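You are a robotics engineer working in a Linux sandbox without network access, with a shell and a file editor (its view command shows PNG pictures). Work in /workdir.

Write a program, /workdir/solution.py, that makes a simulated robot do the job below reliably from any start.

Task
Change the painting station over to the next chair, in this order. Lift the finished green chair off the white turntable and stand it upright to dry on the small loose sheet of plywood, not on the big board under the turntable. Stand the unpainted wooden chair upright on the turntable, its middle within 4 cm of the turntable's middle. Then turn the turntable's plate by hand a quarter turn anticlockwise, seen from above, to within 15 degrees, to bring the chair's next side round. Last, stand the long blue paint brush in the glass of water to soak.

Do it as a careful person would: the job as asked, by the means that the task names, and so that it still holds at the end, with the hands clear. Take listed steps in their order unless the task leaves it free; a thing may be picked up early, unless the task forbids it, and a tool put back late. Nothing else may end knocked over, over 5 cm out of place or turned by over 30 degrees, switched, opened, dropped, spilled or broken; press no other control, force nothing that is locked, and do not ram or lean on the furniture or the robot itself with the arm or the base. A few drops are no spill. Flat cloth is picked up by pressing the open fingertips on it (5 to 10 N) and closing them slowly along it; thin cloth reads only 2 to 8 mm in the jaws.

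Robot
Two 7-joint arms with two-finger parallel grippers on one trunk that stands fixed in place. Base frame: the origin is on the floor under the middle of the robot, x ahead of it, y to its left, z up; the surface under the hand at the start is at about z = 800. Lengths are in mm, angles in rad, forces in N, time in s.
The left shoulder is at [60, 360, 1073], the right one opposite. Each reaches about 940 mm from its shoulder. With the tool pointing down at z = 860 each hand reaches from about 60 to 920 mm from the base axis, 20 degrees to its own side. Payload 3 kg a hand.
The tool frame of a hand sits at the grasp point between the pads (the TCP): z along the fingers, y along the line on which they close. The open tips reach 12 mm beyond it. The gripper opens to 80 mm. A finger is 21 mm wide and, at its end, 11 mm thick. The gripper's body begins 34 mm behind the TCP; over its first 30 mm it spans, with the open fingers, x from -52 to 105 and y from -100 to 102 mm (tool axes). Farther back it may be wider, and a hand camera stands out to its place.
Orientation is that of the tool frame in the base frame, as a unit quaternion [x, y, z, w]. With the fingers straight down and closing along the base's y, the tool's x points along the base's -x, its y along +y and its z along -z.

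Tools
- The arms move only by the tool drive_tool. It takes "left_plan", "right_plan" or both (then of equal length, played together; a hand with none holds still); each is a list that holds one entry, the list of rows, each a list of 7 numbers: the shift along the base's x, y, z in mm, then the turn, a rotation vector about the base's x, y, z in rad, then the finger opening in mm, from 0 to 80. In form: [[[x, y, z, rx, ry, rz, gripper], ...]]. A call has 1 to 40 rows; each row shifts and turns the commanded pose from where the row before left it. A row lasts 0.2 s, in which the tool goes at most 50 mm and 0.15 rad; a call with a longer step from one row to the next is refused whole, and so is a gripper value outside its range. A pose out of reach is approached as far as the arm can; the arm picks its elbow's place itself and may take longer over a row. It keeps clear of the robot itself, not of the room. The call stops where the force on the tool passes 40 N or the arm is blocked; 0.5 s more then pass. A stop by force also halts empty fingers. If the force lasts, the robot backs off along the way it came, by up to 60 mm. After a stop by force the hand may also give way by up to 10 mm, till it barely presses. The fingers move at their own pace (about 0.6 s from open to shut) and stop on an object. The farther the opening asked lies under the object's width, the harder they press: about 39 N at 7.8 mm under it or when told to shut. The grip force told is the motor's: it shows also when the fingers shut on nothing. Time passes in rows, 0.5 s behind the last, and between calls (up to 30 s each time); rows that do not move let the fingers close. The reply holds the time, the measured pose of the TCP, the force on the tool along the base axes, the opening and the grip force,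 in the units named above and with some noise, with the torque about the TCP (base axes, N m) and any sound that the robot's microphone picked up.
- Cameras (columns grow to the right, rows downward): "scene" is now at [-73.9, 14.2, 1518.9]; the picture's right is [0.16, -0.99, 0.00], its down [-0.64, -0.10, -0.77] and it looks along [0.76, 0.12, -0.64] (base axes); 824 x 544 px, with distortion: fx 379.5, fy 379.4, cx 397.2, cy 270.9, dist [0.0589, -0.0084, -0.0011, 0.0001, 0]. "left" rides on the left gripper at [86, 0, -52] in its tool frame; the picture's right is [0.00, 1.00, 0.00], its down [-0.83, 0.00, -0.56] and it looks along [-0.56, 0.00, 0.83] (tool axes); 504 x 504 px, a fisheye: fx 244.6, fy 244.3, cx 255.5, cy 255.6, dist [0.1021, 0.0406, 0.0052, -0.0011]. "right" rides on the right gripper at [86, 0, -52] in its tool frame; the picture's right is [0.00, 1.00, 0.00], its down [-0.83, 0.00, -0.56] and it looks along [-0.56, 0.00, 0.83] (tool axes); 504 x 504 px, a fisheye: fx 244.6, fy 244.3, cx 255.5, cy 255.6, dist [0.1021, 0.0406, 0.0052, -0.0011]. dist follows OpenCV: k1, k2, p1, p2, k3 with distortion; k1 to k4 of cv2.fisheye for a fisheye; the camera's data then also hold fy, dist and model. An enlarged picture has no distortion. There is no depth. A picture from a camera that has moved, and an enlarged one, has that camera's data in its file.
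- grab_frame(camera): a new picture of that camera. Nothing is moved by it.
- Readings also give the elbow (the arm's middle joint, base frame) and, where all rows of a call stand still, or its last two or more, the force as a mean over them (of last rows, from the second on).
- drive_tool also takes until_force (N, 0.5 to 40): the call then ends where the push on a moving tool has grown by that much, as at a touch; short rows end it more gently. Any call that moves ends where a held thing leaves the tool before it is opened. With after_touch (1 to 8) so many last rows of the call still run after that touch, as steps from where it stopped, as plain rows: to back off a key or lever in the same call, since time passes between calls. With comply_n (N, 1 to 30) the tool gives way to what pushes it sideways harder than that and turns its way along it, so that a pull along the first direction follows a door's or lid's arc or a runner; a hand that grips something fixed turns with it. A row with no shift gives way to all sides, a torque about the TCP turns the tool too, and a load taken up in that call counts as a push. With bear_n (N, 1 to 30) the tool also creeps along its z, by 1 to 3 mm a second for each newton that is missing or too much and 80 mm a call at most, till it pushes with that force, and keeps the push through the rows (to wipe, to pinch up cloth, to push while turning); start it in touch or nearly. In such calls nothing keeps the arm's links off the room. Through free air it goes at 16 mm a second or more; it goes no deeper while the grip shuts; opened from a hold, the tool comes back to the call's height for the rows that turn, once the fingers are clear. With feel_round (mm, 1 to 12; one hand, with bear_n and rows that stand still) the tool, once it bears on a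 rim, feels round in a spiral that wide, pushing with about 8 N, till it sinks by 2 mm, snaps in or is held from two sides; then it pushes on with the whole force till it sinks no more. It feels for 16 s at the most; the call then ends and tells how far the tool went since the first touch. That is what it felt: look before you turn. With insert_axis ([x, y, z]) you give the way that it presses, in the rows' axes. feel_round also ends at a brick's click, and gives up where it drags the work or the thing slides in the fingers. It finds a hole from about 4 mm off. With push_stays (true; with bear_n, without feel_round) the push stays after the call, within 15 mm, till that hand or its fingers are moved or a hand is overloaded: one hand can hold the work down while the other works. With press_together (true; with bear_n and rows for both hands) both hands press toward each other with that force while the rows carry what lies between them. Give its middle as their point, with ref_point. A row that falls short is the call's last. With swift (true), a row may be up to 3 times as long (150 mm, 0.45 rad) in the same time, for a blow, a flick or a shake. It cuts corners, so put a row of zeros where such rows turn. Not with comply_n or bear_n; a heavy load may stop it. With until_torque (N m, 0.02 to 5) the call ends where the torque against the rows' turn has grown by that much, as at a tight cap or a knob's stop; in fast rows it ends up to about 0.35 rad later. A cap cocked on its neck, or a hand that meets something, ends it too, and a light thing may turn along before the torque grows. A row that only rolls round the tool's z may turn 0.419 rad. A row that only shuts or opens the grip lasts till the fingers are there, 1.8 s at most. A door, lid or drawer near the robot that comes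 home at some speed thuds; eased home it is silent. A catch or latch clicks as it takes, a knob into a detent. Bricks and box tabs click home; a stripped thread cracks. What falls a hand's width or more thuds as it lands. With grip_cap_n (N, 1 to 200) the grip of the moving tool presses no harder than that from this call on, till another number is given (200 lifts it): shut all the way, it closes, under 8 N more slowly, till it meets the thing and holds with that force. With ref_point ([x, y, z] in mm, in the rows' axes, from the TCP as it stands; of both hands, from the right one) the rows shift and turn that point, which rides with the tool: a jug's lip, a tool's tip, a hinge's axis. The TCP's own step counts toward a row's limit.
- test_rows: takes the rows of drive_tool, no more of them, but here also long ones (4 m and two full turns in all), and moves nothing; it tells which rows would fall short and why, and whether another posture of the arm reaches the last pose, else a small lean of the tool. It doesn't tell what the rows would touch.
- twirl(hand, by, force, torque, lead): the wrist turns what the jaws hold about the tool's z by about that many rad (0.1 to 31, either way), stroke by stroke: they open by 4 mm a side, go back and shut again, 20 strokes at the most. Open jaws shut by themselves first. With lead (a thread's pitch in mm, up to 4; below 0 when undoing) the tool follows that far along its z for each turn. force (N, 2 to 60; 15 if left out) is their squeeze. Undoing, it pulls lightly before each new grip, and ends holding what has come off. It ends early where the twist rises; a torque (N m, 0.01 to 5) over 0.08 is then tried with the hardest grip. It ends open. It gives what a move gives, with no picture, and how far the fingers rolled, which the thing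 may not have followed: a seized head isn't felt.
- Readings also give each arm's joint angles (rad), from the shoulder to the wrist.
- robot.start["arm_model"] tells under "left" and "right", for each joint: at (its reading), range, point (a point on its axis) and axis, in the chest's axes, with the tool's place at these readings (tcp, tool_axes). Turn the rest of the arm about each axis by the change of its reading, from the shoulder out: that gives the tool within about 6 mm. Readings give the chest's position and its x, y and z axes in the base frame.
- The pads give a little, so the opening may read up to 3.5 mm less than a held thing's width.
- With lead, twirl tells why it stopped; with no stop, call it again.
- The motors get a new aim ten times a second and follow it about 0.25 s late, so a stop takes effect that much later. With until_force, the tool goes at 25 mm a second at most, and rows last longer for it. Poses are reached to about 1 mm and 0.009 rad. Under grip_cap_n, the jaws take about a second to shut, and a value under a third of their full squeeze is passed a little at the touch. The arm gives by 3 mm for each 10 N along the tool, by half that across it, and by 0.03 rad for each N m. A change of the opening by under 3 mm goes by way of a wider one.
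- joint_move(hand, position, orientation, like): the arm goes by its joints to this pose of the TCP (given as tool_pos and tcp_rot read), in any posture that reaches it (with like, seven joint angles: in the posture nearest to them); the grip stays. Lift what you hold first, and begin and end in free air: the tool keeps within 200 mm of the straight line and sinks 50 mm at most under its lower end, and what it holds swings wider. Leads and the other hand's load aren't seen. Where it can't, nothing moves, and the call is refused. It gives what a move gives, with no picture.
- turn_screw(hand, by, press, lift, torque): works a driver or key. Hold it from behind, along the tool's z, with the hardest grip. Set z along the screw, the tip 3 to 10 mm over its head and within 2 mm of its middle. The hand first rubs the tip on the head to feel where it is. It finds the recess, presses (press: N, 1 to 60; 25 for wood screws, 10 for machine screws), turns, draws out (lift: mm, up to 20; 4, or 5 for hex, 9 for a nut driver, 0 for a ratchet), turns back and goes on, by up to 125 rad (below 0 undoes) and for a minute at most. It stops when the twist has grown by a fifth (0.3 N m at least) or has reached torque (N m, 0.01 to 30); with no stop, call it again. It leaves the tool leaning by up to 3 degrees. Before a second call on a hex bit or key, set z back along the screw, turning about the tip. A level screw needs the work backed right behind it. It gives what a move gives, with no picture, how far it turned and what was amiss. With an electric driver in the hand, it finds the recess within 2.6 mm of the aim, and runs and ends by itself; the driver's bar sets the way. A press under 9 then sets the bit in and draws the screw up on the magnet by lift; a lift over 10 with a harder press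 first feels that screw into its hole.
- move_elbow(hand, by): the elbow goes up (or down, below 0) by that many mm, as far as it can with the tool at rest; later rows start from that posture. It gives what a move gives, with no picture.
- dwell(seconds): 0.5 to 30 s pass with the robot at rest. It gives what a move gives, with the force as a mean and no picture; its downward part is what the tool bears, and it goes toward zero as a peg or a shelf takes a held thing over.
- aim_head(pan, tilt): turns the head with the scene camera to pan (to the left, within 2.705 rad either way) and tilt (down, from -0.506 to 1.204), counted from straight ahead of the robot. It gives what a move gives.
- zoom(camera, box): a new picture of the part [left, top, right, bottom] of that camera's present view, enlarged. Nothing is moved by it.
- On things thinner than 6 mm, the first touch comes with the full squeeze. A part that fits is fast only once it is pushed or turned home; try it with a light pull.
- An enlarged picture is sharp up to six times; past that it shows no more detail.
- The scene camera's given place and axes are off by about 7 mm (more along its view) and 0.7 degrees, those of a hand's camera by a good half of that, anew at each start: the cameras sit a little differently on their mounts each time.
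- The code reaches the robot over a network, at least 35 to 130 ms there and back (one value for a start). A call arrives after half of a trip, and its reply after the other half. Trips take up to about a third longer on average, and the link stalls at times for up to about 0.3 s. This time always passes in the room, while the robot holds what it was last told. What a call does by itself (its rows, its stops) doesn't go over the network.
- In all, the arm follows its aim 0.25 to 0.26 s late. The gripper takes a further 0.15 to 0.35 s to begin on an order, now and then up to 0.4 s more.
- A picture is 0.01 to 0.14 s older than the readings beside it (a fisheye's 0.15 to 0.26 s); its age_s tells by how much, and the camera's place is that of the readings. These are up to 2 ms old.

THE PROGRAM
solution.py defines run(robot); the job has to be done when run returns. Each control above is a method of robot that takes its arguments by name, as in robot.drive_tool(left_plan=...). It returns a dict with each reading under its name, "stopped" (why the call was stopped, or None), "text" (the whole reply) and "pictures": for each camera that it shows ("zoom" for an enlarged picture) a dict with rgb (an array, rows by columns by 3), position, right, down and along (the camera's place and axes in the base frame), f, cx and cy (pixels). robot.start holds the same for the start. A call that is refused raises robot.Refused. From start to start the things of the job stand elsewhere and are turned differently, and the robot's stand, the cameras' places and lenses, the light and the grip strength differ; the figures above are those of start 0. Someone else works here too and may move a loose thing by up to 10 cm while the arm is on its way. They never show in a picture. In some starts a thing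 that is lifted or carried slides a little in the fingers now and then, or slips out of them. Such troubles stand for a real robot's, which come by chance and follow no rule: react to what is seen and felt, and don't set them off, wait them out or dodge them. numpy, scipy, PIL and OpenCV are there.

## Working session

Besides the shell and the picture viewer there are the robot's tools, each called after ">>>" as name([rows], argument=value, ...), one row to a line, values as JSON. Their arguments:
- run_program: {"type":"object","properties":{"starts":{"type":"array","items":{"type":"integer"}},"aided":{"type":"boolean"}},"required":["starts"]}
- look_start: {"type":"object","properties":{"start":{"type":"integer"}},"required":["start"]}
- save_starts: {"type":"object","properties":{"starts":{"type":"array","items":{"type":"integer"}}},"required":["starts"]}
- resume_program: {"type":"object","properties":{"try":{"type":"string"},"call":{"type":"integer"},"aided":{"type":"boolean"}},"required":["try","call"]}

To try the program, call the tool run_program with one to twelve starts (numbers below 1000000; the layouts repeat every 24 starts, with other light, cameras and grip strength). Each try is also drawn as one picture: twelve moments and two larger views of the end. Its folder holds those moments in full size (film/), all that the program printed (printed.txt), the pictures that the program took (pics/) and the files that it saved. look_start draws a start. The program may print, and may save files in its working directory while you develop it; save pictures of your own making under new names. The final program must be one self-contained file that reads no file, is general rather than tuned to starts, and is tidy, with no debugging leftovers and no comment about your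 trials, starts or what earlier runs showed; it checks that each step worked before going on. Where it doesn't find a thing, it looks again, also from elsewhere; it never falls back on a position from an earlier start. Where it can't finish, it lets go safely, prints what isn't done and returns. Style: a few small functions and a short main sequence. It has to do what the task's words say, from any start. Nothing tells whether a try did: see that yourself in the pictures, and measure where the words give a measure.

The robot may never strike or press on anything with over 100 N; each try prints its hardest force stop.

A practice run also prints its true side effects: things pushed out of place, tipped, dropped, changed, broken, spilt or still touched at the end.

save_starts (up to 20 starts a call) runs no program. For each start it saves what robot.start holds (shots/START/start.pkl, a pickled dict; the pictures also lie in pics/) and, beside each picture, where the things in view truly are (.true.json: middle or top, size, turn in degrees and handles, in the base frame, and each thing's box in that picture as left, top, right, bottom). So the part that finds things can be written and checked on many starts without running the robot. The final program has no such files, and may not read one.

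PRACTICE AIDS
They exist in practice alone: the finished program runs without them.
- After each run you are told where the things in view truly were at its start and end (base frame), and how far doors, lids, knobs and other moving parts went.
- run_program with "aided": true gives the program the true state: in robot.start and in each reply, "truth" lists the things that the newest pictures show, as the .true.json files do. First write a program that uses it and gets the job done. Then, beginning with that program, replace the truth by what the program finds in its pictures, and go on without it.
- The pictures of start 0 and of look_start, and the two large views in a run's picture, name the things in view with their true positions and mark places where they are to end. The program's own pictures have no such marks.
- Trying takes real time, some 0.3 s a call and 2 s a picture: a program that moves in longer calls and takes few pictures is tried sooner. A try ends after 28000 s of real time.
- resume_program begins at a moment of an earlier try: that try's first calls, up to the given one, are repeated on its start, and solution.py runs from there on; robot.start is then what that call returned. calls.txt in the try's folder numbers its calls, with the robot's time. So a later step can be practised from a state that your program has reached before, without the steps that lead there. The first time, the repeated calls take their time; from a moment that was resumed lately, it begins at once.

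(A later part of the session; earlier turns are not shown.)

```bash
cd /workdir; cat src/d_vision.py src/e_find.py
```

```text
# ---------------------------------------------------------------- seeing

def ramp(values, low, high):
    return np.clip((values - low) / (high - low), 0, 1)


def disc(size):
    return cv2.getStructuringElement(cv2.MORPH_ELLIPSE, (size, size))


def log_channels(rgb):
    return cv2.split(np.log(cv2.GaussianBlur(rgb.astype(np.float32), (0, 0), 0.7) + 12))


def colour_cast(rgb):
    """How much redder than blue the picture's white things look."""
    r, g, b = [channel[rgb[..., 2] <= 250] for channel in log_channels(rgb)]
    return float(np.percentile((r - b)[r + g + b >= np.percentile(r + g + b, 55)], 35))


def grain(colour):
    """The way in which edges run near each pixel: cosine and sine of twice their angle, faded where they are weak."""
    dx, dy = [cv2.Sobel(colour, cv2.CV_32F, *order, scale=0.125) for order in ((1, 0), (0, 1))]
    xx, yy, xy = [cv2.GaussianBlur((a * b).sum(2), (0, 0), 2) for a, b in ((dx, dx), (dy, dy), (dx, dy))]
    return cv2.merge([yy - xx, -2 * xy]) / (xx + yy + 0.012 ** 2)[..., None]


def cue_maps(rgb, cast):
    """Maps from 0 to 1 of what each pixel looks like, and the colour channels in which edges are sought."""
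    r, g, b = log_channels(rgb)
    light, warm = (r + g + b) / 3, r - b - cast
    warm = np.where(rgb[..., 2] > 250, np.minimum(warm, 0), np.where(rgb[..., 0] > 252, 1.5, 1) * warm).astype(np.float32)
    white = np.abs(warm) < 0.08
    white &= light >= np.percentile(light[white], 30)
    light, green, teal, sky = [channel - np.median(channel[white]) for channel in
                               (light, g - (r + b) / 2, cv2.blur(g - r, (3, 3)), cv2.blur(b - g, (3, 3)))]
    greenness, colour = green - np.abs(warm) / 2, cv2.merge([light * 0.5, warm * 1.5, green])
    change = np.linalg.norm(cv2.morphologyEx(cv2.blur(colour, (3, 3)), cv2.MORPH_GRADIENT, disc(7)), axis=2)
    maps = {'edge': ramp(change, 0.04, 0.15),
            'warm': ramp(warm, 0.08, 0.2) * ramp(-greenness, -0.15, -0.05),
            'wood': ramp(warm, 0.05, 0.13) * ramp(-greenness, -0.15, -0.05),
            'blue': ramp(-warm, 0.15, 0.45) * ramp(-greenness, -0.1, 0),
            'green': ramp(greenness, 0.04, 0.18),
            'black': ramp(-light, 0.55, 1.0),
            'pale': ramp(-np.abs(warm + 0.05), -0.25, -0.15) * ramp(light, -0.8, -0.5),
            'water': ramp(teal, 0.015, 0.04) * ramp(-teal, -0.2, -0.14) * ramp(-np.abs(sky - 0.02), -0.1, -0.06),
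            'thin line': ramp(cv2.morphologyEx(light, cv2.MORPH_BLACKHAT, disc(9)), 0.03, 0.35) ** 0.7,
            'crease': ramp(cv2.morphologyEx(cv2.blur(light, (3, 3)), cv2.MORPH_BLACKHAT, disc(25)), 0, 0.8) ** 0.6
            * cv2.erode(ramp(-np.abs(warm), -0.25, -0.12), disc(11)),
            'grain': grain(colour)}
    return maps, colour


class View:
    """A hand camera's picture; `mount` corrects the camera's given pose, `clear` marks the pixels that tell."""

    def __init__(self, picture, cast, mount=np.eye(4)):
        self.maps, self.colour = cue_maps(picture['rgb'], cast)
        self.picture, self.camera = picture, frame(picture['position'], picture['down'], picture['along']) @ mount
        self.centre, self.focal = np.float32([[picture['cx'], picture['cy']], [picture['f'], picture['fy']]])
        size = self.colour.shape[:2]
        off = np.abs(np.indices(size).T / size - 0.5).T
        self.clear = np.float32((off.max(0) < 0.488) & (np.hypot(*off) < 0.56))

    def bend(self, angle):
        """The fisheye's radius in the picture, in focal lengths, for rays at these angles."""
        return angle * np.polyval(np.float32([*self.picture['dist'][::-1], 1]), angle * angle)

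    def project(self, points):
        local = moved(np.linalg.inv(self.camera), points).astype(np.float32)
        radius = np.hypot(local[..., 0], local[..., 1]) + 1e-6
        return self.centre + self.focal * local[..., :2] * (self.bend(np.arctan2(radius, local[..., 2])) / radius)[..., None]

    def past(self, *things):
        """The same view without the pixels that the things cover."""
        rows, columns = self.clear.shape
        flat = (grid(np.arange(1, rows, 3), np.arange(1, columns, 3))[:, ::-1] - self.centre) / self.focal
        angles = np.linspace(0, 1.6, 50)
        angle = np.interp(np.linalg.norm(flat, axis=1, keepdims=True), self.bend(angles), angles)
        rays, hidden = np.c_[unit(flat) * np.sin(angle), np.cos(angle)], np.zeros(len(flat), bool)
        for thing in things:
            camera = np.linalg.solve(thing.pose, self.camera)
            hidden |= thing.covers(camera[:3, 3], moved(camera, rays))
        hidden = cv2.resize(np.uint8(hidden).reshape(len(range(1, rows, 3)), -1), (columns, rows))
        view = copy.copy(self)
        view.clear = self.clear * (1 - cv2.dilate(hidden, disc(5)))
        return view

    def shows(self, points):
        return sample(self.clear, self.project(points[:, None]))[:, 0] > 0.5

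    def share(self, thing, at):
        """How much of the thing is in view at that pose."""
        return self.shows(moved(at, thing.edges[:, 0])).mean()


def sample(image, uv):
    """The image's values at rows of pixel places."""
    return np.concatenate([cv2.remap(image, rows.astype(np.float32), None, cv2.INTER_LINEAR)
                           for rows in np.array_split(uv, len(uv) // 30000 + 1)])


def rate(view, thing, poses, every=1):
    """How well the thing's probes match the picture at each pose; about 1 at best."""
    if len(poses) > 5000:
        return np.concatenate([rate(view, thing, half, every) for half in np.array_split(poses, 2)])
    total = 0.0
    for points, cue, weight in thing.probes:
        uv = view.project(moved(poses, points[::every]))
        clear = sample(view.clear, uv)
        total = total + weight * (sample(view.maps[cue], uv) * clear).mean(1) / (0.25 + 0.75 * clear.mean(1))
    if len(thing.bars):
        a, b = np.moveaxis(view.project(moved(poses, thing.bars.reshape(-1, 3))).reshape(len(poses), -1, 2, 2), 2, 0)
        dx, dy = np.moveaxis(b - a, -1, 0)
        way = np.stack([dx * dx - dy * dy, 2 * dx * dy], -1) / (dx * dx + dy * dy + 30)[..., None]
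        seen = [sample(view.maps['grain'], a + share * (b - a)) for share in ((0.5,) if every > 1 else (0.25, 0.75))]
        total = total + 1.5 * (np.mean(seen, axis=0) * way).sum(2).mean(1)
    return total


def polish(view, thing, start, spread):
    """Best-rated pose near start, and its rating; spread gives the freedom along and about the thing's axes."""
    def changed(by):
        return start @ pose(thing.heart[0] + by[..., :3], by[..., 3:]) @ pose(-thing.heart[0])

    mean = np.zeros(6)
    for draws in np.random.default_rng(0).normal(size=(7, 160, 6)):
        steps = mean + draws * spread
        best = steps[np.argsort(rate(view, thing, changed(steps)))[-20:]]
        mean, spread = best.mean(0), best.std(0) * 1.15
    return changed(mean), rate(view, thing, changed(mean)[None])[0]


def likeliest(view, thing, poses, count):
    """The best-rated poses, no two of them alike."""
    if not len(poses):
        return []
    if len(poses) > 20000:
        poses = poses[np.argsort(rate(view, thing, poses, 4))[-20000:]]
    poses, picked = poses[np.argsort(-rate(view, thing, poses))[:3000]], []
    while len(poses) and len(picked) < count:
        picked.append(poses[0])
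        poses = poses[thing.shift(poses, poses[0]) > 25]
    return picked


def silhouette(view, thing, at):
    """Visible points of the thing's outline, and for each a point just outside it, in the thing's frame."""
    eye = np.linalg.solve(at, view.camera[:, 3])[:3]
    points, along = thing.edges[:, 0], thing.edges[:, 1]
    across = np.cross(along, unit(points - eye))
    side, end_on = 0.7 * unit(across), np.linalg.norm(across, axis=1) < 0.5
    one, other = thing.covers(eye, points + side), thing.covers(eye, points - side)
    keep = (one != other) & ~end_on & view.shows(moved(at, points))
    return points[keep], (points + np.where(one[:, None], -side, side))[keep]


def fit(view, thing, start, spread, pivot=np.eye(4), reaches=(8, 6, 4, 3, 2, 2)):
    """Draws the thing's outline onto the picture's edges; returns the pose and the share of the outline found.

    spread: the freedom along and about the axes of the pivot, a frame on the thing; reaches: pixels searched.
    """
    def changed(by):
        return start @ pivot @ pose(by[..., :3], by[..., 3:]) @ np.linalg.inv(pivot)

    step, nudges = np.zeros(6), np.diag([0.5] * 3 + [0.005] * 3)
    for reach in reaches:
        at = changed(step)
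        points, outside = silhouette(view, thing, at)
        if len(points) < 12:
            return start, 0.0
        uv = view.project(moved(at, points))
        outward = view.project(moved(at, outside)) - uv
        normal = unit(outward)
        offsets = np.arange(-reach - 1, reach + 1.1, 0.5)
        profile = sample(view.colour, uv[:, None] + offsets[:, None] * normal[:, None])
        strength, offsets = np.linalg.norm(profile[:, 4:] - profile[:, :-4], axis=2), offsets[2:-2]
        vote = (strength * np.exp(-0.3 * (offsets / reach) ** 2) + 1e-4) ** 8
        miss = vote @ offsets / vote.sum(1)
        clear = ramp(strength.max(1), 0.03, 0.12)
        weight = clear / (1 + (3 * miss / reach) ** 2) / reach ** 2
        J = ((view.project(moved(changed(step + nudges), points)) - uv) * normal).sum(2).T / nudges.diagonal()
        prior = np.diag(1 / (np.array(spread) + 1e-6) ** 2)
        step = step + np.linalg.solve(J.T * weight @ J + prior, J.T * weight @ miss - prior @ step)
    return changed(step), float(np.mean(clear * (np.abs(miss) < np.maximum(1, 1.2 * np.linalg.norm(outward, axis=1)))))


def calibrate(picture, tool):
    """Correction of the hand camera's given pose, from where its picture shows the open finger pads."""
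    view, pads = View(picture, colour_cast(picture['rgb'])), make_pads()
    near = likeliest(view, pads, tool @ pose(grid(*[np.arange(-9, 9.1, 1.5)] * 3)), 1)[0]
    seen, share = fit(view, pads, near, (5, 5, 5, 0.004, 0.004, 0.004), reaches=(10, 10, 8, 6, 4, 3, 2, 2))
    return np.linalg.inv(view.camera) @ tool @ np.linalg.inv(seen) @ view.camera, share


def find_wall(view, shoulder, hand):
    """Pose of the wall, from the dark crease where it meets the table, to the right of the hand."""
    wall, origin = make_wall(), shoulder * (1, 1, 0) + TABLE_Z * Z
    turns, offsets = grid(np.arange(-70, 70.1, 1), np.arange(100, 520, 6)).T
    poses = pose(origin) @ spin(Z, turns) @ pose(-offsets[:, None] * Y)
    poses = poses[np.einsum('na,na->n', hand - poses[:, :3, 3], poses[:, :3, 1]) > 70]
    return polish(view, wall, likeliest(view, wall, poses, 1)[0], np.array([0, 5, 0, 0, 0, 0.01]))

def resting(view, thing, spots, rest):
    """Poses in which the thing could lie that way on the spots, as far as the picture allows."""
    heart, cue = thing.heart
    centres = spots + (max(0.0, -moved(rest, thing.corners)[:, 2].min()) + rest[2, :3] @ heart) * Z
    if cue and len(centres):
        centres = centres[(sample(view.maps[cue], view.project(centres[:, None]))[:, 0] > 0.15) | ~view.shows(centres)]
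    turns = spin(Z, np.arange(0, 360, thing.steps[1])) @ rest @ pose(-heart)
    return (pose(centres)[:, None] @ turns).reshape(-1, 4, 4) if len(centres) else turns[:0]


def match(view, thing, start, spread, pivot=np.eye(4)):
    """The pose to which the outline is drawn from start, and its score."""
    at, share = fit(view, thing, start, spread, pivot)
    points, outside = silhouette(view, thing, at)
    if not len(thing.bars) or len(points) < 12:
        return at, (share + rate(view, thing, at[None])[0]) / 2 if share else 0.0
    uv = view.project(moved(at, points))
    outward = view.project(moved(at, outside)) - uv
    outward = unit(outward) * np.maximum(1.5, 2 * np.linalg.norm(outward, axis=1, keepdims=True))
    within, without = sample(view.maps[thing.probes[0][1]], np.array([uv - outward, uv + 1.5 * outward])).mean(1)
    return at, 0.6 * share + 0.4 * within - 0.2 * without


def best_of(sightings):
    return max(sightings, key=lambda sighting: sighting[1], default=(None, 0.0))


def settle(view, thing, start):
    """Refines a likely pose and returns it with its score; a level pose stays level."""
    turn = 0.0 if thing.steps[1] == 360 else 0.15
    if not thing.outlined:
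        return polish(view, thing, start, np.array([3, 3, 0, 0, 0, turn / 5]))
    return match(view, thing, start, (15, 15, 0, 0, 0, turn) if start[2, 2] > 0.9999 else (10, 10, 10, turn, turn, turn))


def spot(view, thing, poses, count=8):
    """Best pose of the thing in the picture, starting from the likeliest of these, and its score."""
    best = best_of([settle(view, thing, start) for start in likeliest(view, thing, poses, count)])
    if thing.outlined and best[1] > 0.4:
        nudges = np.concatenate([spin(Z, [-12, 0, 12]), pose(7 * np.array([X, Y, -X, -Y]))])
        best = best_of([best] + [settle(view, thing, best[0] @ nudge) for nudge in nudges])
    return best


def spot_lying(view, chair, spots):
    """Best pose and score of a chair that lies flat on one of the spots."""
    poses = [at for rest in chair.rests for at in likeliest(view, chair, resting(view, chair, spots, rest), 8)]
    return spot(view, chair, np.array(poses), 30)


def spot_leaning(view, chair, spots):
    """Best pose and score of a chair that is tilted in any way."""
    poses = [at for rest in LEANINGS for at in likeliest(view, chair, resting(view, chair, spots[::3], rest), 4)]
    poses = [polish(view, chair, at, np.repeat([6, 0.15], 3))[0] for at in likeliest(view, chair, np.array(poses), 100)]
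    return spot(view, chair, np.array(poses), 30)
```

```bash
cd /workdir; cat src/f_station.py src/h_hand.py
```

```text
# ---------------------------------------------------------------- the room, and moving in it

class Room:
    """What is known of the things on the table, and the working (right) arm's way among them."""

    def __init__(self, robot):
        self.robot, self.arm, self.idle = robot, Arm(robot, 'right'), Arm(robot, 'left')
        self.green, self.wooden = make_chair('green chair', 'green'), make_chair('wooden chair', 'wood')
        self.turntable, self.sheet, self.glass, self.brush = make_turntable(), make_sheet(), make_glass(), make_brush()
        self.things = [self.turntable, self.sheet, self.glass, self.brush, self.green, self.wooden]
        self.wall, (self.board, self.others, self.brink) = make_wall(), make_fittings()

    def point(self, ahead, aside, z=TABLE_Z):
        """The point that far along the wall from the shoulder, and that far out from it."""
        return moved(self.wall.pose, np.array([[ahead, aside, z - TABLE_Z]]))[0]

    def obstacles(self, but=None):
        things = [self.wall, self.others, self.turntable, self.glass, self.brush, self.green, self.wooden]
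        return [thing for thing in things if thing.pose is not None and thing is not but]

    def clearances(self, q, opening, touched=None, ignored=None, floor=TABLE_Z):
        """Distances of the arm and hand from each obstacle (columns), for rows of joint angles."""
        tools = self.arm.forward(q)[0]
        centres, radii = self.arm.balls(q)
        points = np.concatenate([centres, moved(tools, PALM), moved(tools, fingers(opening))], 1)
        balls, solid = len(radii), len(radii) + len(PALM)
        radii = np.r_[radii, np.zeros(points.shape[1] - balls)]
        heights = points[..., 2] - radii
        gaps = [heights[:, :balls] - max(floor, TABLE_Z + 25), heights[:, :solid] - floor - 10,
                heights - floor + (40 if touched else 0)]
        gaps += [(thing.distance(points) - radii)[:, :solid if thing is touched else None] for thing in self.obstacles(ignored)]
        off_base = points[:, 8:] - self.arm.shoulder
        off_base[..., 2] = np.maximum(off_base[..., 2], 0)
        gaps.append(np.linalg.norm(off_base, axis=2) - radii[8:] - 130)
        other, other_radii = self.idle.balls(self.idle.joints[None])
        other = np.vstack([other[0], self.idle.shoulder - np.outer([0, 150, 300], Z)])
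        few = np.r_[:balls, balls:len(radii):6]
        between = cdist(other, points[:, few].reshape(-1, 3)) - np.r_[other_radii + 25, 160, 110, 110][:, None]
        gaps.append(between.min(0).reshape(len(q), -1) - radii[few])
        return np.stack([gap.min(1) for gap in gaps], 1)

    def load_clearances(self, q, thing, hold, sag):
        """The same for a thing that the tool holds at that pose; it may slide down in the jaws by sag."""
        points = moved(self.arm.forward(q)[0] @ np.linalg.inv(hold), thing.edges[::3, 0])
        points = np.concatenate([points, points - sag * Z], 1)
        gaps = [points[..., 2] - TABLE_Z - 15] + [other.distance(points) for other in self.obstacles(thing)]
        return np.stack([gap.min(1) for gap in gaps], 1) - 8

    def crowding(self, thing, poses):
        """How closely other things, steps in the table's surface and its edge hem the thing in at each pose."""
        points = moved(poses, thing.edges[::3, 0])
        reaches = [(other, 150) for other in self.obstacles(thing)] + [(other, 45) for other in (self.board, self.sheet, self.brink)]
        return sum(np.maximum(0, 1 - other.distance(points).min(1) / reach) ** 2 for other, reach in reaches)

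    def on_step(self, tools, opening):
        """At which tool poses a finger would come down on the board or the sheet, short of its depth."""
        tips = moved(tools, fingers(opening + 8)) + 4 * Z
        return np.minimum(self.board.distance(tips), self.sheet.distance(tips)).min(-1) < 0

    def route(self, goal):
        """Postures by which the empty hand gets to the goal posture, high above the table."""
        arm, ends = self.arm, np.array([self.arm.joints, goal])
        want = self.clearances(ends, 80, floor=HIGH - 40).min(1) - 2
        shifts = [self.wall.pose[:3, :3] @ s for s in ([-30, 30, 60], [-70, 90, 130], [-150, 200, 200])]
        tools = arm.forward(ends)[0]
        outs, ins = [[[]] + [[q] for q in arm.solve(pose(shifts) @ tool, np.tile(end, (3, 1)), 12)[0]]
                     for end, tool in zip(ends, tools)]
        middle = arm.forward(ends.mean(0, keepdims=True))[0]
        middle[0, :3, 3] = self.point(430, 420, 1250)
        hubs = [[], list(arm.solve(middle, ends.mean(0, keepdims=True), 20, 0.3)[0])]
        for hub, (out, into) in itertools.product(hubs, sorted(itertools.product(range(4), repeat=2), key=sum)):
            stops = [ends[0]] + outs[out] + hub + ins[into] + [goal]
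            way = np.vstack([np.linspace(a, b, int(np.abs(b - a).max() / 0.07) + 2) for a, b in zip(stops, stops[1:])])
            off = np.linalg.norm(arm.forward(way)[0][:, None, :3, 3] - tools[:, :3, 3], axis=2)
            if (self.clearances(way, 80, floor=HIGH - 40).min(1) > np.minimum(30, (want + 0.1 * off).min(1))).all():
                return stops[1:]
        return None

    def rise(self):
        """Lifts the hand above everything on the table."""
        high = hoisted(self.arm.tool, HAND, HIGH + 5)
        if high[2, 3] > self.arm.tool[2, 3] + 8:
            self.arm.go(high, step=30)

    def travel(self, goal):
        self.rise()
        stops = self.route(goal)
        if stops is None:
            raise Failed('there is no free way for the arm')
        for q in stops:
            self.arm.swing(q)

    def park_idle_arm(self):
        idle = self.idle
        idle.go(pose(max(0, 1200 - idle.tool[2, 3]) * Z) @ idle.tool, step=40)
        idle.swing(idle.postures((pose(idle.shoulder + (130, 250, 150)) @ spin(Y, 180))[None])[0][0])


def tightness(gaps, from_here=False):
    """Cost of passing obstacles at these distances (rows along a way); inf if it comes too near one."""
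    if (gaps < (np.minimum(6, gaps[0] - 6) if from_here else 6)).any():
        return np.inf
    return float(((np.clip(36 - gaps.min(0), 0, 30) / 30) ** 2).sum())


# ---------------------------------------------------------------- carrying

# Ways to set a thing down: its poses on a base, the poses from which the base is looked at before, and their costs.
Goals = namedtuple('Goals', 'base poses lookouts costs')
# Which of a thing's grasps to use, the posture from which to come down to it, and where to take the thing.
Plan = namedtuple('Plan', 'index hover goals cost')


def backed(tool):
    """The tool drawn back from a grasp, though never downward."""
    return hoisted(tool @ pose(-70 * Z), np.zeros((1, 3)), tool[..., 2, 3])


def plan_carry(room, q, thing, grasp, goals):
    """The way from posture q with the thing in hand: (tool poses from the lift to the goal, which goal, cost)."""
    arm, start = room.arm, room.arm.forward(q[None])[0][0]
    corners = moved(np.linalg.inv(grasp.tool), thing.corners)
    ends = goals.base.pose @ goals.poses @ grasp.tool
    hands = moved(ends, PALM)
    which = np.flatnonzero(np.isfinite(goals.costs) & (goals.base.distance(hands).min(1) > 6) & (hands[..., 2].min(1) > TABLE_Z + 15))
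    if len(which):
        postures, strain = arm.postures(ends[which])
        which = which[np.isfinite(strain) & (room.clearances(postures, grasp.opening, thing, ignored=thing).min(1) > -30)]
    ends = ends[which]
    load = moved(start, corners)
    floor = PLATE_Z if room.turntable.distance(load).min() < 25 else TABLE_Z
    neighbour = min(room.turntable, room.glass, key=lambda other: other.distance(load).min())
    away = unit((load.mean(0) - neighbour.pose[:3, 3]) * (1, 1, 0))
    for extra, aside in ((0, 0), (70, 0), (0, 80), (70, 140), (150, 0)) if len(which) else ():
        lookouts = pose(extra * Z) @ goals.base.pose @ goals.lookouts[which] @ grasp.tool
        level = max(moved(lookouts, corners)[..., 2].min(), floor + 55 + extra)
        lift = pose(aside * away) @ hoisted(start, corners, level)
        overs = pose((lookouts - ends)[:, 2:3, 3] * Z) @ ends
        up, effort_up = arm.follow(q, [start[None], lift[None]])
        if effort_up[0] + tightness(room.load_clearances(up[0], thing, grasp.tool, 0), True) == np.inf:
            continue
        there, effort = arm.follow(up[0, -1], [np.broadcast_to(lift, ends.shape), lookouts, overs])
        down, effort_down = arm.follow(there[:, -1], [overs, ends, backed(ends), hoisted(backed(ends), HAND, HIGH + 5)])

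        def surcharge(i):
            cost = tightness(room.load_clearances(there[i], thing, grasp.tool, 22), True)
            if np.isfinite(cost):
                way = np.vstack([up[0], there[i], down[i]])
                cost += tightness(room.clearances(way, grasp.opening, thing, ignored=thing), True)
            return cost

        i, cost = cheapest(goals.costs[which] + (extra + aside) / 150 + effort + effort_down / 2, surcharge)
        if i is not None:
            return [lift, lookouts[i], overs[i], ends[i]], which[i], cost
    return None, None, np.inf


def plan_pick(room, thing, goals):
    """The best grasp with which the thing can be brought to one of the goals; its cost is inf if there is none."""
    arm = room.arm
    tools = thing.pose @ np.array([grasp.tool for grasp in thing.grasps])
    stepped = [room.on_step(tool, grasp.opening) for tool, grasp in zip(tools, thing.grasps)]
    which = np.flatnonzero((moved(tools, PALM)[..., 2].min(1) > TABLE_Z + 15) & ~np.array(stepped))
    if not len(which):
        return Plan(None, None, goals, np.inf)
    tools = tools[which]
    q, costs = arm.postures(tools)
    tracks, effort = arm.follow(q, [tools, backed(tools), hoisted(backed(tools), HAND, HIGH + 5)])
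    costs += effort + [thing.grasps[k].cost for k in which] + 1.5 * np.maximum(0, -tools[:, 2, 0])

    def surcharge(i):
        grasp = thing.grasps[which[i]]
        near = tightness(room.clearances(tracks[i], grasp.opening, thing))
        return near + 0.5 * plan_carry(room, q[i], thing, grasp, goals)[2] if np.isfinite(near) else near

    i, cost = cheapest(costs, surcharge, 4)
    return Plan(None, None, goals, cost) if i is None else Plan(which[i], tracks[i, -1], goals, cost)


def free_places(room, thing, rest=np.eye(4)):
    """Goals on the bare table or board, to put a thing down in that way and take it anew; a few for each heading."""
    ahead, aside, turns = grid(np.arange(-560, -190, 60), np.arange(-50, 500, 60), np.arange(0, 360, 45)).T
    corners = moved(rest, thing.corners)
    rest = pose(-np.r_[corners[:, :2].mean(0), corners[:, 2].min()]) @ rest
    poses = pose(np.c_[ahead, aside, 0 * ahead]) @ spin(Z, turns) @ rest
    points = moved(room.board.pose @ poses, thing.edges[::3, 0])
    free = np.min([other.distance(points).min(1) for other in room.obstacles(thing)], axis=0)
    off_sheet, off_board = [flat.distance(points * (1, 1, 0) + (TABLE_Z - 20) * Z) for flat in (room.sheet, room.board)]
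    on_board, margin = off_board.max(1) < -10, 45 if thing is room.brush else 15
    level = (off_sheet.min(1) > margin + 10) & (on_board | (off_board.min(1) > margin))
    poses[on_board, 2, 3] += BOARD_Z - TABLE_Z
    handy = -poses[:, 0, 0] if thing is room.brush else -poses[:, 0, 1] - poses[:, 0, 2]
    elsewhere = thing.shift(room.board.pose @ poses, thing.pose) > 60
    costs = np.where(level & elsewhere & (free > 40), 1 - handy / 2 + 2 * np.maximum(0, 1 - free / 160), np.inf).reshape(-1, 8)
    costs[np.argsort(np.argsort(costs, 0), 0) >= 7] = np.inf
    return Goals(room.board, poses, pose(60 * Z) @ poses, costs.ravel())


def onward_costs(room, thing, places, goals):
    """What it would cost to take the thing on to the goals, for a few of the likeliest places; else inf."""
    here, costs = thing.pose, np.full(len(places.costs), np.inf)
    for i in np.argsort(places.costs)[:min(24, np.isfinite(places.costs).sum())]:
        thing.pose = places.base.pose @ places.poses[i]
        if np.isfinite(costs).sum() < 6:
            costs[i] = plan_pick(room, thing, goals).cost
    thing.pose = here
    return costs


def plan_move(room, thing, goals):
    """A plan that takes the thing to a goal or, where that is awkward, first to a free place."""
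    plans = [plan_pick(room, thing, goals)]
    for rest in [np.eye(4), *thing.rests[:4 * int(thing.pose[2, 2] < 0.9)]] if plans[0].cost > 5 else []:
        places = free_places(room, thing, rest)
        plans.append(plan_pick(room, thing, places))
        if plans[-1].index is not None:
            face_down = rest[2, 2] < -0.5
            costs = onward_costs(room, thing, places, free_places(room, thing) if face_down else goals)
            plan = plan_pick(room, thing, places._replace(costs=np.where(costs < plans[0].cost - 2.5, costs, np.inf)))
            if plan.index is not None:
                return plan
    return next((plan for plan in plans if plan.index is not None), None)


def pushes(room, thing, count=20000):
    """The likeliest poses for the shut fingertips beside the thing, the ways to push it from them, and their costs."""
    draw, points, ways = np.random.default_rng(), moved(thing.pose, thing.edges[:, 0]), spin(Z, range(0, 360, 10))
    floor = max(TABLE_Z, points[:, 2].min())
    lengthwise = np.ptp(points @ ways[:, :3, 0].T, axis=0)
    way_costs = 3 * room.crowding(thing, pose(65 * ways[:, :3, 0]) @ thing.pose) + lengthwise / 150
    way, spots = draw.choice(np.argsort(way_costs)[:12], count), draw.choice(points, count)
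    behind, sideways, forward, yaw = draw.uniform((12, -0.3, 0, -55), (28, 0.3, 0.55, 55), (count, 4)).T
    yaw[::5] += 180
    tools = pose(spots) @ ways[way] @ pose(-np.outer(behind, X), np.c_[sideways, forward, 0 * yaw])
    tools = hoisted(tools @ spin(Z, yaw) @ spin(X, 180), fingers(0), floor)
    lever = np.abs(((spots - points.mean(0)) * ways[way, :3, 1]).sum(1))
    wedging = (forward ** 2 + sideways ** 2) * (4 + 8 * np.abs(np.sin(np.radians(yaw))))
    costs = way_costs[way] + (lever + spots[:, 2] - floor) / 60 + wedging
    hands = moved(tools, np.vstack([PALM, fingers(0)]))
    around = [other.distance(hands).min(1) for other in room.obstacles(thing)]
    which = np.flatnonzero((np.min(around, axis=0) > 2) & (hands[:, :len(PALM), 2].min(1) > floor + 12))[:3000]
    hands = np.hstack([hands[which], moved(tools[which], box_skin((-10.5, -11, -8), (10.5, 11, 12), 4))])
    gaps = np.min([thing.distance(hands + up * Z).min(1) for up in range(0, 100, 20)], axis=0)
    costs = np.where(gaps > 2, costs[which] + np.maximum(0, 9 - gaps) / 5, np.inf)
    which = which[np.argsort(costs)[:400]]
    return tools[which], ways[way[which], :3, 0], np.sort(costs)[:400]


def plan_push(room, thing):
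    """A stroke of the shut fingertips that takes the thing toward free space: (posture above, first and last pose)."""
    arm, (firsts, ways, costs) = room.arm, pushes(room, thing)
    lasts = pose(85 * ways) @ firsts
    q, strain = arm.postures(firsts)
    up, effort_up = arm.follow(q, [firsts, hoisted(firsts, HAND, HIGH + 5)])
    on, effort_on = arm.follow(q, [firsts, lasts, hoisted(lasts, HAND, HIGH + 5)])
    tracks, effort = np.hstack([up, on]), effort_up + effort_on / 2
    i, _ = cheapest(costs + strain + effort,
                    lambda i: tightness(room.clearances(tracks[i], 0, thing, ignored=thing) + 4))
    if i is None:
        raise Failed(f'there is no way to take the {thing.name}')
    return up[i, -1], firsts[i], lasts[i]


def touch_down(arm, target, before, beyond, step=0.6):
    """Lowers the tool; tells whether it met something between so far before and beyond the target."""
    if arm.go(pose(before * Z) @ target, step=4, until_force=3):
        return False
    return bool(arm.go(pose(-beyond * Z) @ target, step=step, until_force=2.2))


def approach(room, eyes, thing, grasp, hover):
    """Brings the hand to just before the grasp, making sure twice that the thing is still there."""
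    planned = thing.pose
    found_again = thing.missed_at is not None and thing.shift(thing.missed_at, planned) < 15
    room.travel(hover)
    for close in (False, True):
        if close:
            room.arm.opening = grasp.opening
            room.arm.reach(backed(thing.pose @ grasp.tool))
        view = eyes.look()
        eyes.notice(view, thing)
        if close or view.share(thing, planned) > 0.8:
            if not (eyes.track(view, thing) or found_again) or thing.shift(thing.pose, planned) > 25:
                thing.missed_at = planned
                raise Failed(f'the {thing.name} is not where it was')


def pick(room, eyes, thing, plan):
    """Takes the thing as planned, and notes the grasp as it came out."""
    arm, grasp = room.arm, thing.grasps[plan.index]
    thing.grasps[plan.index] = grasp._replace(cost=grasp.cost + 0.4)
    approach(room, eyes, thing, grasp, plan.hover)
    target = thing.pose @ grasp.tool
    try:
        if thing is room.brush:
            touch_down(arm, target, 8, 3.5)
        else:
            arm.go(target, step=4, until_force=3)
        if apart(arm.tool, target, HAND) > 8:
            raise Failed(f'the hand did not get round the {thing.name}')
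        if arm.state['stopped']:
            arm.go(pose(0.8 * Z) @ arm.tool)
        width = arm.grip(0)
        if width < 2.5 or abs(width - grasp.width) > 4.5:
            raise Failed(f'the jaws closed to {width:.0f} mm, not on the {thing.name}')
    except Failed:
        thing.grasps = [other._replace(cost=other.cost + 0.5 * (np.linalg.norm((other.tool - grasp.tool)[:, 3]) < 25))
                        for other in thing.grasps]
        release(room, grasp.opening)
        raise
    thing.hold = grasp._replace(tool=np.linalg.solve(thing.pose, arm.tool))


def holding(arm, thing):
    """Tells whether the thing is still in the jaws, and brings its pose up to date with the hand's."""
    if thing.hold:
        thing.pose = arm.tool @ np.linalg.inv(thing.hold.tool)
        if arm.read('width') < max(2.5, thing.hold.width - 10):
            thing.hold = None
    return bool(thing.hold)


def check_hold(room, eyes, thing):
    """Looks how the thing sits in the jaws now; returns the picture."""
    view = eyes.look()
    if thing.outlined:
        thing.hold = thing.hold._replace(tool=eyes.hold_of(view, thing, thing.hold.tool))
    if not holding(room.arm, thing):
        raise Failed(f'the {thing.name} has slipped out')
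    return view


def carry(room, eyes, thing, goals):
    """Takes the held thing near a goal and looks at both; returns the goal's pose."""
    arm, seen = room.arm, goals.base is room.board
    for count in range(4):
        higher = pose(70 * Z * (count == 1 and not seen))
        stops, goal, _ = plan_carry(room, arm.joints, thing, thing.hold, goals._replace(lookouts=higher @ goals.lookouts))
        if stops is None:
            continue
        arm.reach(stops[0], step=10)
        arm.reach(stops[1], step=25)
        view = check_hold(room, eyes, thing)
        eyes.notice(view, thing, goals.base)
        seen = goals.base is room.board or eyes.track(view, goals.base) or seen
        place = goals.base.pose @ goals.poses[goal]
        if (seen or count) and apart(place @ thing.hold.tool, stops[3], HAND) < 30:
            return place
    raise Failed(f'there is no way to set the {thing.name} down')


def put(room, eyes, thing, goals):
    """Sets the held thing down at one of the goals, and lets go of it once it rests there."""
    arm = room.arm
    for _ in range(3 if thing.outlined else 1):
        place = carry(room, eyes, thing, goals)
        end = place @ thing.hold.tool
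        arm.reach(pose((arm.tool - end)[2, 3] * Z) @ end)
        rests = touch_down(arm, end, 30, 24, step=1.2)
        check_hold(room, eyes, thing)
        if rests and thing.shift(pose((place - thing.pose)[2, 3] * Z) @ thing.pose, place) < 28:
            release(room, thing.hold.opening)
            thing.pose, thing.hold = place, None
            return
    raise Failed(f'the {thing.name} did not come to rest where it should')


def release(room, opening):
    room.arm.grip(opening)
    room.arm.go(backed(room.arm.tool), step=10)
    room.rise()


def put_aside(room, eyes, thing):
    """Gets rid of the thing gently if it is still held: on a free place, upright or lying, or else straight below."""
    for rest in [np.eye(4), *thing.rests[:3]]:
        if holding(room.arm, thing):
            with suppress(Failed):
                put(room, eyes, thing, free_places(room, thing, rest))
    if holding(room.arm, thing):
        room.arm.go(pose(-300 * Z) @ room.arm.tool, step=3, until_force=2.5)
        opening, thing.hold = thing.hold.opening, None
        release(room, opening)


def push_clear(room, thing):
    """Pushes the thing out of a place where the hand can't take it."""
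    arm, (hover, first, last) = room.arm, plan_push(room, thing)
    room.travel(hover)
    arm.grip(0)
    arm.reach(pose(70 * Z) @ first)
    touch_down(arm, first, 16, 2)
    arm.go(pose(2 * Z) @ arm.tool)
    start = arm.tool
    arm.go(pose((last - first)[:3, 3]) @ start, step=4, until_force=5)
    thing.pose = pose(0.7 * (arm.tool - start)[:3, 3] * (1, 1, 0)) @ thing.pose
    arm.go(pose(70 * Z - 0.1 * (last - first)[:3, 3]) @ arm.tool, step=6, until_force=5)


def bring(room, eyes, thing, goals, arrived):
    """Moves the thing to one of the goals, trying again till it is seen to have arrived."""
    for _ in range(12):
        try:
            plan = plan_move(room, thing, goals)
            if plan is None:
                push_clear(room, thing)
            else:
                pick(room, eyes, thing, plan)
                put(room, eyes, thing, plan.goals)
        except Failed as trouble:
            print(f'Trying again: {trouble}')
            put_aside(room, eyes, thing)
        eyes.locate(thing)
        if arrived():
            return
    raise Failed(f'the {thing.name} could not be put in its place')


def plan_drag(room, degrees):
    """An arc for the shut fingertips near the plate's rim, pulling rather than shoving: (posture above, tool poses)."""
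    arm, centre = room.arm, room.turntable.pose[:3, 3] * (1, 1, 0) + PLATE_Z * Z
    outward = np.degrees(np.arctan2(*(centre - arm.shoulder)[1::-1]))
    middles, tilts, yaws, shares = grid(outward + np.arange(100, 261, 10), (45, 55, 65), range(-30, 31, 15), (0, 0.4)).T
    arcs = []
    for turn in np.linspace(-degrees / 2, degrees / 2, int(abs(degrees) / 3) + 2):
        radius = PLATE_RADIUS - 15 - abs(degrees / 2 - turn) / 8  # widening, so that the tips can only slip backward
        tips = (pose(centre) @ spin(Z, middles + turn) @ pose((radius, 0, 15.5)))[:, :3, 3]
        arcs.append(pose(tips) @ spin(Z, outward + yaws + shares * turn) @ spin(Y, 180 - tilts) @ spin(Z, 180))
    arcs = np.array(arcs)
    shove = (unit(np.diff(arcs[..., :3, 3], axis=0)) * arcs[1:, :, :3, 2]).sum(2).max(0)
    first, last = hoisted(pose(30 * Z) @ arcs[[0, -1]] @ pose(-20 * Z), HAND, HIGH + 5)
    q, strain = arm.postures(first)
    tracks, effort = arm.follow(q, [first, pose(30 * Z) @ arcs[0], *arcs[::4], arcs[-1], pose(30 * Z) @ arcs[-1], last])
    i, _ = cheapest(strain + effort + np.abs(tilts - 50) / 60 + np.maximum(0, shove),
                    lambda i: tightness(room.clearances(tracks[i], 0, room.turntable)))
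    if i is None:
        raise Failed("the plate's rim is out of reach")
    return q[i], arcs[:, i]


def drag_plate(room, degrees):
    """Turns the plate by about that much."""
    arm, centre, (hover, arc) = room.arm, room.turntable.pose[:3, 3], plan_drag(room, degrees)
    room.travel(hover)
    arm.grip(0)
    arm.reach(pose(30 * Z) @ arc[0])
    if touch_down(arm, arc[0], 9, 6):
        path = pose((arm.tool - arc[0])[2, 3] * Z) @ arc[np.r_[0, 0, 0, :len(arc), -1]]
        arm.drive(path, bear_n=4, insert_axis=[0, 0, -1])
        room.wooden.pose = pose(centre, np.radians(degrees) * Z) @ pose(-centre) @ room.wooden.pose
    arm.go(pose(30 * Z) @ arm.tool, step=6)
    arm.go(hoisted(arm.tool @ pose(-20 * Z), HAND, HIGH + 5))
```

```bash
cd /workdir; cat dev/t58.py; cat dev/util.py; cat dev/z_debug.py; cat dev/lg.sh; ls runs; ls shots | head -80 | tr '\n' ' '
```

```text
from util import *
wall=make_wall()
def cands(shoulder,hand):
    origin=shoulder*(1,1,0)+TABLE_Z*Z
    turns,offsets=grid(np.arange(-70,70.1,1),np.arange(100,520,6)).T
    poses=pose(origin)@spin(Z,turns)@pose(-offsets[:,None]*Y)
    ok=np.einsum('na,na->n',hand-poses[:,:3,3],poses[:,:3,1])>70
    return poses[ok],turns[ok],offsets[ok]
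rows=[]
for f in sorted(glob.glob('/workdir/runs/0[012][0-9]_*/view00.pkl')):
    run=f.split('/')[3]; d=pickle.load(open(f,'rb'))
    if d['poses']['wall'] is not None: continue
    i=int(run.split('start')[1])%24; Rb,T=start(i); W=true_wall(T)@pose(4*Y); sh=np.array([60,-360,1073.])
    p=dict(d['picture']); p['rgb']=cv2.imdecode(d['png'],1); m,share=calibrate(p,d['tool']); v=View(p,colour_cast(p['rgb']),m)
    P,t,o=cands(sh,d['tool'][:3,3]); r=rate(v,wall,P); to=(sh-W[:3,3])@W[:3,1]
    near=(np.abs(t-heading(W))<8)&(np.abs(o-to)<60); k=np.where(near,-9,r).argmax()
    rows.append((r[near].max()-r[k],run,i,f'true {r[near].max():.2f} shown {v.shows(moved(P[near][r[near].argmax()],wall.probes[0][0])).mean():.2f} false {r[k]:.2f} at {t[k]} {o[k]} pads {share:.2f} hand-wall {(d["tool"][:3,3]-W[:3,3])@W[:3,1]:.0f} z {d["tool"][2,3]:.0f} offs {to:.0f} {heading(W):.0f}'))
for r in sorted(rows)[:22]: print(*r[1:])
print(len(rows), min(int(r[3].split('hand-wall')[1].split()[0]) for r in rows))
import sys,pickle,json,time,glob,os; sys.path.insert(0,'/workdir/dev')
from lib import *
np.set_printoptions(suppress=True,precision=2,linewidth=200)
def start(i):
    class Rb: pass
    Rb.start=pickle.load(open(f'/workdir/shots/{i}/start.pkl','rb')); T={}
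    for c in ['scene','left','right']:
        for t in json.load(open(f'/workdir/shots/{i}/pics/000_{c}.true.json'))['things']: T[t['name']]=t
    if 'turntable' not in T and 'turntable plate' in T: T['turntable']={'top':list(np.array(T['turntable plate']['centre'])+8*Z),'yaw':0}
    return Rb,T
def true_wall(T):
    p=T['turntable plate']; c=np.array(p['centre']); f=unit(c-p['handles'][0]); return frame(c*(1,1,0)+800*Z-187*np.cross(Z,f),np.cross(Z,f),Z)
def draw(view,things,scale=2,crop=None):
    im=cv2.resize(view.picture['rgb'],None,fx=scale,fy=scale,interpolation=cv2.INTER_CUBIC); al=[]
    for th,at in things:
        p,_=silhouette(view,th,at)
        if len(p)==0: continue
        uv=(view.project(moved(at,p))+.5)*scale-.5; al.append(uv)
        for u in uv: cv2.circle(im,tuple(u.round().astype(int)),1,(255,0,0),-1)
    if crop and al:
        al=np.vstack(al); a=np.maximum(al.min(0)-crop,0).astype(int); b=(al.max(0)+crop).astype(int); im=im[a[1]:b[1],a[0]:b[0]]
    return im
def sheet(ims,cols,h,out='/workdir/dev/m0.png'):
    ims=[cv2.resize(i if i.ndim==3 else np.dstack([(np.clip(i,0,1)*255).astype(np.uint8)]*3),(max(1,int(i.shape[1]*h/i.shape[0])),h),interpolation=cv2.INTER_AREA) for i in ims]
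    rows=[np.hstack(ims[i:i+cols]) for i in range(0,len(ims),cols)]; w=max(r.shape[1] for r in rows)
    cv2.imwrite(out,np.vstack([np.pad(r,((0,0),(0,w-r.shape[1]),(0,0))) for r in rows])[...,::-1])

NAMES={'green':'finished model chair','wooden':'small wooden chair','sheet':'plywood sheet','glass':'rinsing glass','brush':'blue art brush','turntable':'turntable'}
def truth_poses(T):
    out={}
    for k,n in NAMES.items():
        if n not in T: continue
        t=T[n]; c=np.array(t.get('centre',t.get('top')),float); yaw=t.get('yaw',t.get('yaw_deg',t.get('turn',0)))
        z={'green':c[2]-85,'wooden':c[2]-85,'sheet':800,'glass':800,'brush':c[2],'turntable':800}[k]
        out[k]=pose((c[0],c[1],z))@spin(Z,yaw)
    return out
def views(run):
    out,mount,wall=pickle.load(open(run+'/views.pkl','rb')); vs=[]; u=np.median([colour_cast(p['rgb']) for p,_ in out])
    for p,tool in out:
        h=make_hand(80); h.pose=tool; vs.append(View(p,np.clip(colour_cast(p['rgb']),u-.02,u+.02),mount).past(h))
    return vs,mount,wall
def true_room(i):
    Rb,T=start(i); TP=truth_poses(T); room=Room(Rb); room.wall.pose=true_wall(T)@pose(4*Y)
    for k,v in TP.items(): getattr(room,k).pose=v
    room.turntable.pose=pose(room.turntable.pose[:3,3]); room.glass.pose=pose(room.glass.pose[:3,3])
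    room.idle.state=dict(Rb.start); room.idle.state['left_joint angles']=[-0.57,-0.9,-0.33,2.46,-0.25,1.56,-0.78]
    room.arm.wall=room.wall.pose; room.board.pose=room.others.pose=room.brink.pose=frame(room.turntable.pose[:3,3],room.wall.pose[:3,1],Z)
    return room
import functools
@functools.cache
def usual(run): return np.median([colour_cast(cv2.imdecode(pickle.load(open(f,'rb'))['png'],1)) for f in sorted(glob.glob(f'/workdir/runs/{run}/view*.pkl'))[:7]])
def load(run,k):
    d=pickle.load(open(f'/workdir/runs/{run}/view{k:02d}.pkl','rb')); p=dict(d['picture']); p['rgb']=cv2.imdecode(d['png'],1)
    h=make_hand(d['width']); h.pose=d['tool']; u=usual(run); v=View(p,np.clip(colour_cast(p['rgb']),u-.02,u+.02),d['mount']).past(h); v.d=d; v.TP=truth_poses(d['truth']); return v
THINGS=dict(green=make_chair('green chair','green'),wooden=make_chair('wooden chair','wood'),brush=make_brush(),sheet=make_sheet(),glass=make_glass(),turntable=make_turntable())
BACK=pose(-70*Z)


# ---- development logging
import pickle, time
np.set_printoptions(suppress=True, precision=1, linewidth=220)
_LOG = open('log.txt', 'w'); _T0 = time.time(); _TRUTH = {}; _N = [0, 0]; _VIEWS = []
_NAMES = {'green chair': 'finished model chair', 'wooden chair': 'small wooden chair', 'plywood sheet': 'plywood sheet', 'glass': 'rinsing glass', 'brush': 'blue art brush', 'turntable': 'turntable'}
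def _log(*a): print(f'[{time.time() - _T0:4.0f}]', *a, file=_LOG, flush=True)
def _desc(thing, at):
    if at is None: return 'none'
    c = moved(at, np.array([[0, 0, {'g': 85, 'w': 85}.get(thing.name[0], 0) if 'chair' in thing.name else 0]]))[0]
    s = f'{c} yaw {heading(at):.1f} tilt {np.degrees(np.arccos(np.clip(at[2, 2], -1, 1))):.1f}'
    t = _TRUTH.get(_NAMES.get(thing.name))
    if t: s += f"  TRUE {t.get('centre', t.get('top'))} yaw {t.get('yaw')} tilt {t.get('tilt')}"
    return s
def _wrap(cls, name, after):
    old = getattr(cls, name) if cls else globals()[name]
    def new(*a, **k):
        try:
            r = old(*a, **k)
        except Exception as e:
            _log(name, 'RAISED', repr(e)); raise
        after(r, *a, **k); return r
    setattr(cls, name, new) if cls else globals().__setitem__(name, new)
def _call(r, arm, name, **k):
    _N[0] += 1
    if name != 'dwell':
        s = arm.state
        _log(f'  #{_N[0]}', name[:5], arm.side[0], 't', s['t'], arm.read('tool_pos'), 'F', arm.read('ft_force'), 'w', arm.read('width'), {a: b for a, b in k.items() if a in ('until_force', 'bear_n')} or '', (s['stopped'] or '')[:110], [x for x in s if 'reach' in x] or '')
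_wrap(Arm, 'call', _call)
_grab = View.__init__
class _Spy:
    def __init__(self, robot): self._r = robot
    def __getattr__(self, n): return getattr(self._r, n)
    def grab_frame(self, **k):
        r = self._r.grab_frame(**k); _N[0] += 1; _TRUTH.clear(); _TRUTH.update({t['name']: t for t in r.get('truth', [])}); return r
def _look(v, eyes):
    p = {k: x for k, x in v.picture.items() if k != 'rgb'}
    _VIEWS.append(dict(picture=p, png=cv2.imencode('.png', v.picture['rgb'])[1], tool=eyes.arm.tool, width=float(eyes.arm.read('width')), mount=eyes.mount, truth=dict(_TRUTH), q=eyes.arm.joints,
                       poses={t.name: t.pose for t in eyes.room.things + [eyes.room.wall]}))
    pickle.dump(_VIEWS[-1], open(f'view{len(_VIEWS) - 1:02d}.pkl', 'wb')); _log(f'#{_N[0]} VIEW', len(_VIEWS) - 1, 'q', eyes.arm.joints.round(2).tolist())
_wrap(Eyes, 'look', _look)
_print = print
def print(*a, **k):
    _print(*a, **k)
    if 'file' not in k: _print(f'[{time.time() - _T0:4.0f}] SAY', *a, file=_LOG, flush=True)
_wrap(Eyes, 'search', lambda r, e, v, t, rad, *k: (r[1] > t.sure - 0.05 or rad < 1000 or k) and _log('search', t.name, rad, f'{r[1]:.2f}', _desc(t, r[0])))
_wrap(Eyes, 'track', lambda r, e, v, t: _log('track', t.name, r, f'{settle(e.unblocked(v, t), t, t.pose)[1]:.2f}', _desc(t, t.pose)))
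_wrap(Eyes, 'hold_of', lambda r, e, v, t, h: _log('hold', t.name, f'shift {t.shift(np.linalg.inv(r), np.linalg.inv(h)):.1f}', _desc(t, e.arm.tool @ np.linalg.inv(r)), 'assumed', _desc(t, e.arm.tool @ np.linalg.inv(h)).split('TRUE')[0]))
_wrap(None, 'plan_move', lambda r, room, t, g: _log('PLAN', t.name, None) if r is None else _log('PLAN', t.name, 'to', r.goals.base.name, r.index is not None and (r[0], t.grasps[r[0]].width, t.grasps[r[0]].tool[:3, 3], 'z', (t.pose @ t.grasps[r[0]].tool)[:3, 2].round(2).tolist())))
for _n in ('pick', 'put', 'drag_plate', 'push_clear'): _wrap(None, _n, lambda r, *a, _n=_n: _log(_n, 'ok'))
_wrap(Eyes, 'get_bearings', lambda r, e: _log('wall', e.room.wall.pose[:3, 3], heading(e.room.wall.pose).round(1), 'mount', e.mount[:3, 3]))
_run = run
def run(robot):
    try:
        _run(_Spy(robot))
    finally:
        _log('END')
# usage: lg.sh run [from-line to-line]  : all lines
sed -n "${2:-1},${3:-9999}p" /workdir/runs/$1/log.txt | sed -E 's/ +/ /g; s/\[ /[/g; s/stopped in row/row/; s/\(right hand\)//; s/the force on the tool changed by as much.*/FORCE/; s/np.int64//; s/array//' | cut -c1-${W:-200}
003_start0
004_start0
005_start0
006_start0
007_start0
007_start10
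007_start14
007_start2
007_start23
007_start6
008_start4
009_start0
009_start1
009_start10
009_start2
009_start3
009_start5
010_start24
010_start29
010_start30
010_start31
010_start33
010_start37
010_start39
010_start42
011_start24
011_start29
011_start30
011_start42
011_start51
011_start70
012_start101
012_start103
012_start104
012_start107
012_start108
012_start112
012_start113
012_start114
012_start115
012_start116
012_start117
012_start118
013_start120
013_start121
013_start122
013_start123
013_start124
013_start126
013_start129
013_start130
013_start133
013_start134
013_start135
013_start143
014_start2
015_start122
015_start130
015_start135
016_start122
017_start122
018_start122
019_start122
020_start122
021_start122
022_start122
023_start122
024_start122
025_start122
026_start122
027_start122
028_start200
028_start201
028_start202
028_start203
028_start204
028_start205
028_start206
028_start207
028_start208
028_start209
028_start210
028_start211
0 1 10 11 12 13 14 15 16 17 18 19 2 20 21 22 23 3 4 5 6 7 8 9 
```

```bash
cd /workdir/dev; cat show.py; W=170 sh lg.sh 028_start202 1 14; OMP_NUM_THREADS=1 python show.py 028_start202 0,1,2
```

```text
from util import *
# show.py run k,k,k [thing]  : views with the believed pose (next view's record) drawn, mask darkened
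run=sys.argv[1]; ims=[]
for k in map(int,sys.argv[2].split(',')):
    v=load(run,k); th=[]
    for n in sys.argv[3].split(',') if len(sys.argv)>3 else []:
        if n in v.TP: th.append((THINGS[n],v.TP[n]))
    im=draw(v,th,1); cv2.putText(im,str(k),(5,20),0,.7,(255,255,0),2); ims.append(im)
sheet(ims,3,504)
[5] #2 VIEW 0 q [-0.52, -0.56, -0.04, 2.31, -0.02, 1.4, -0.56]
[7] #3 drive r t 4.2 [379.6 -568.5 1212.6] F [0.4 0.2 0.2] w 80.1 
[11] #5 VIEW 1 q [-0.43, -0.56, -0.12, 2.25, -0.06, 1.45, -0.95]
[11] wall [454.2 -702.6 800. ] 49.4 mount [5.5 -4.7 -4.8]
[12] #6 drive l t 7.3 [407.6 -51.6 1199.4] F [0.3 -0.2 -0.5] w 80.2 
[14] #7 joint l t 9.2 [445. 382.2 1266.3] F [-0.7 -0.2 0.5] w 80.2 
[15] #8 joint l t 11.7 [190.9 610.2 1222.7] F [0. 0.7 0.6] w 80.2 
[17] #9 joint r t 14.3 [453. -83.4 1288.6] F [0. 0.4 -0.1] w 80.1 
[18] #10 joint r t 16.2 [703.6 -100. 1088.1] F [-0.2 -0.1 0. ] w 80.1 
[21] #12 VIEW 2 q [0.32, 0.38, 0.06, 1.53, 0.08, 1.12, -0.71]
[37] #13 joint r t 25.2 [591.9 -243.6 1120. ] F [0.3 -0.7 0.2] w 80.1 
[39] #14 joint r t 27.0 [442.3 -339.6 1088.3] F [0.1 0.2 -0.4] w 80.1 
[41] #16 VIEW 3 q [0.03, -0.52, -0.03, 2.55, 0.13, 1.12, -1.62]
[47] search plywood sheet inf 0.81 [542.2 -462.1 800. ] yaw -140.7 tilt 0.0
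```

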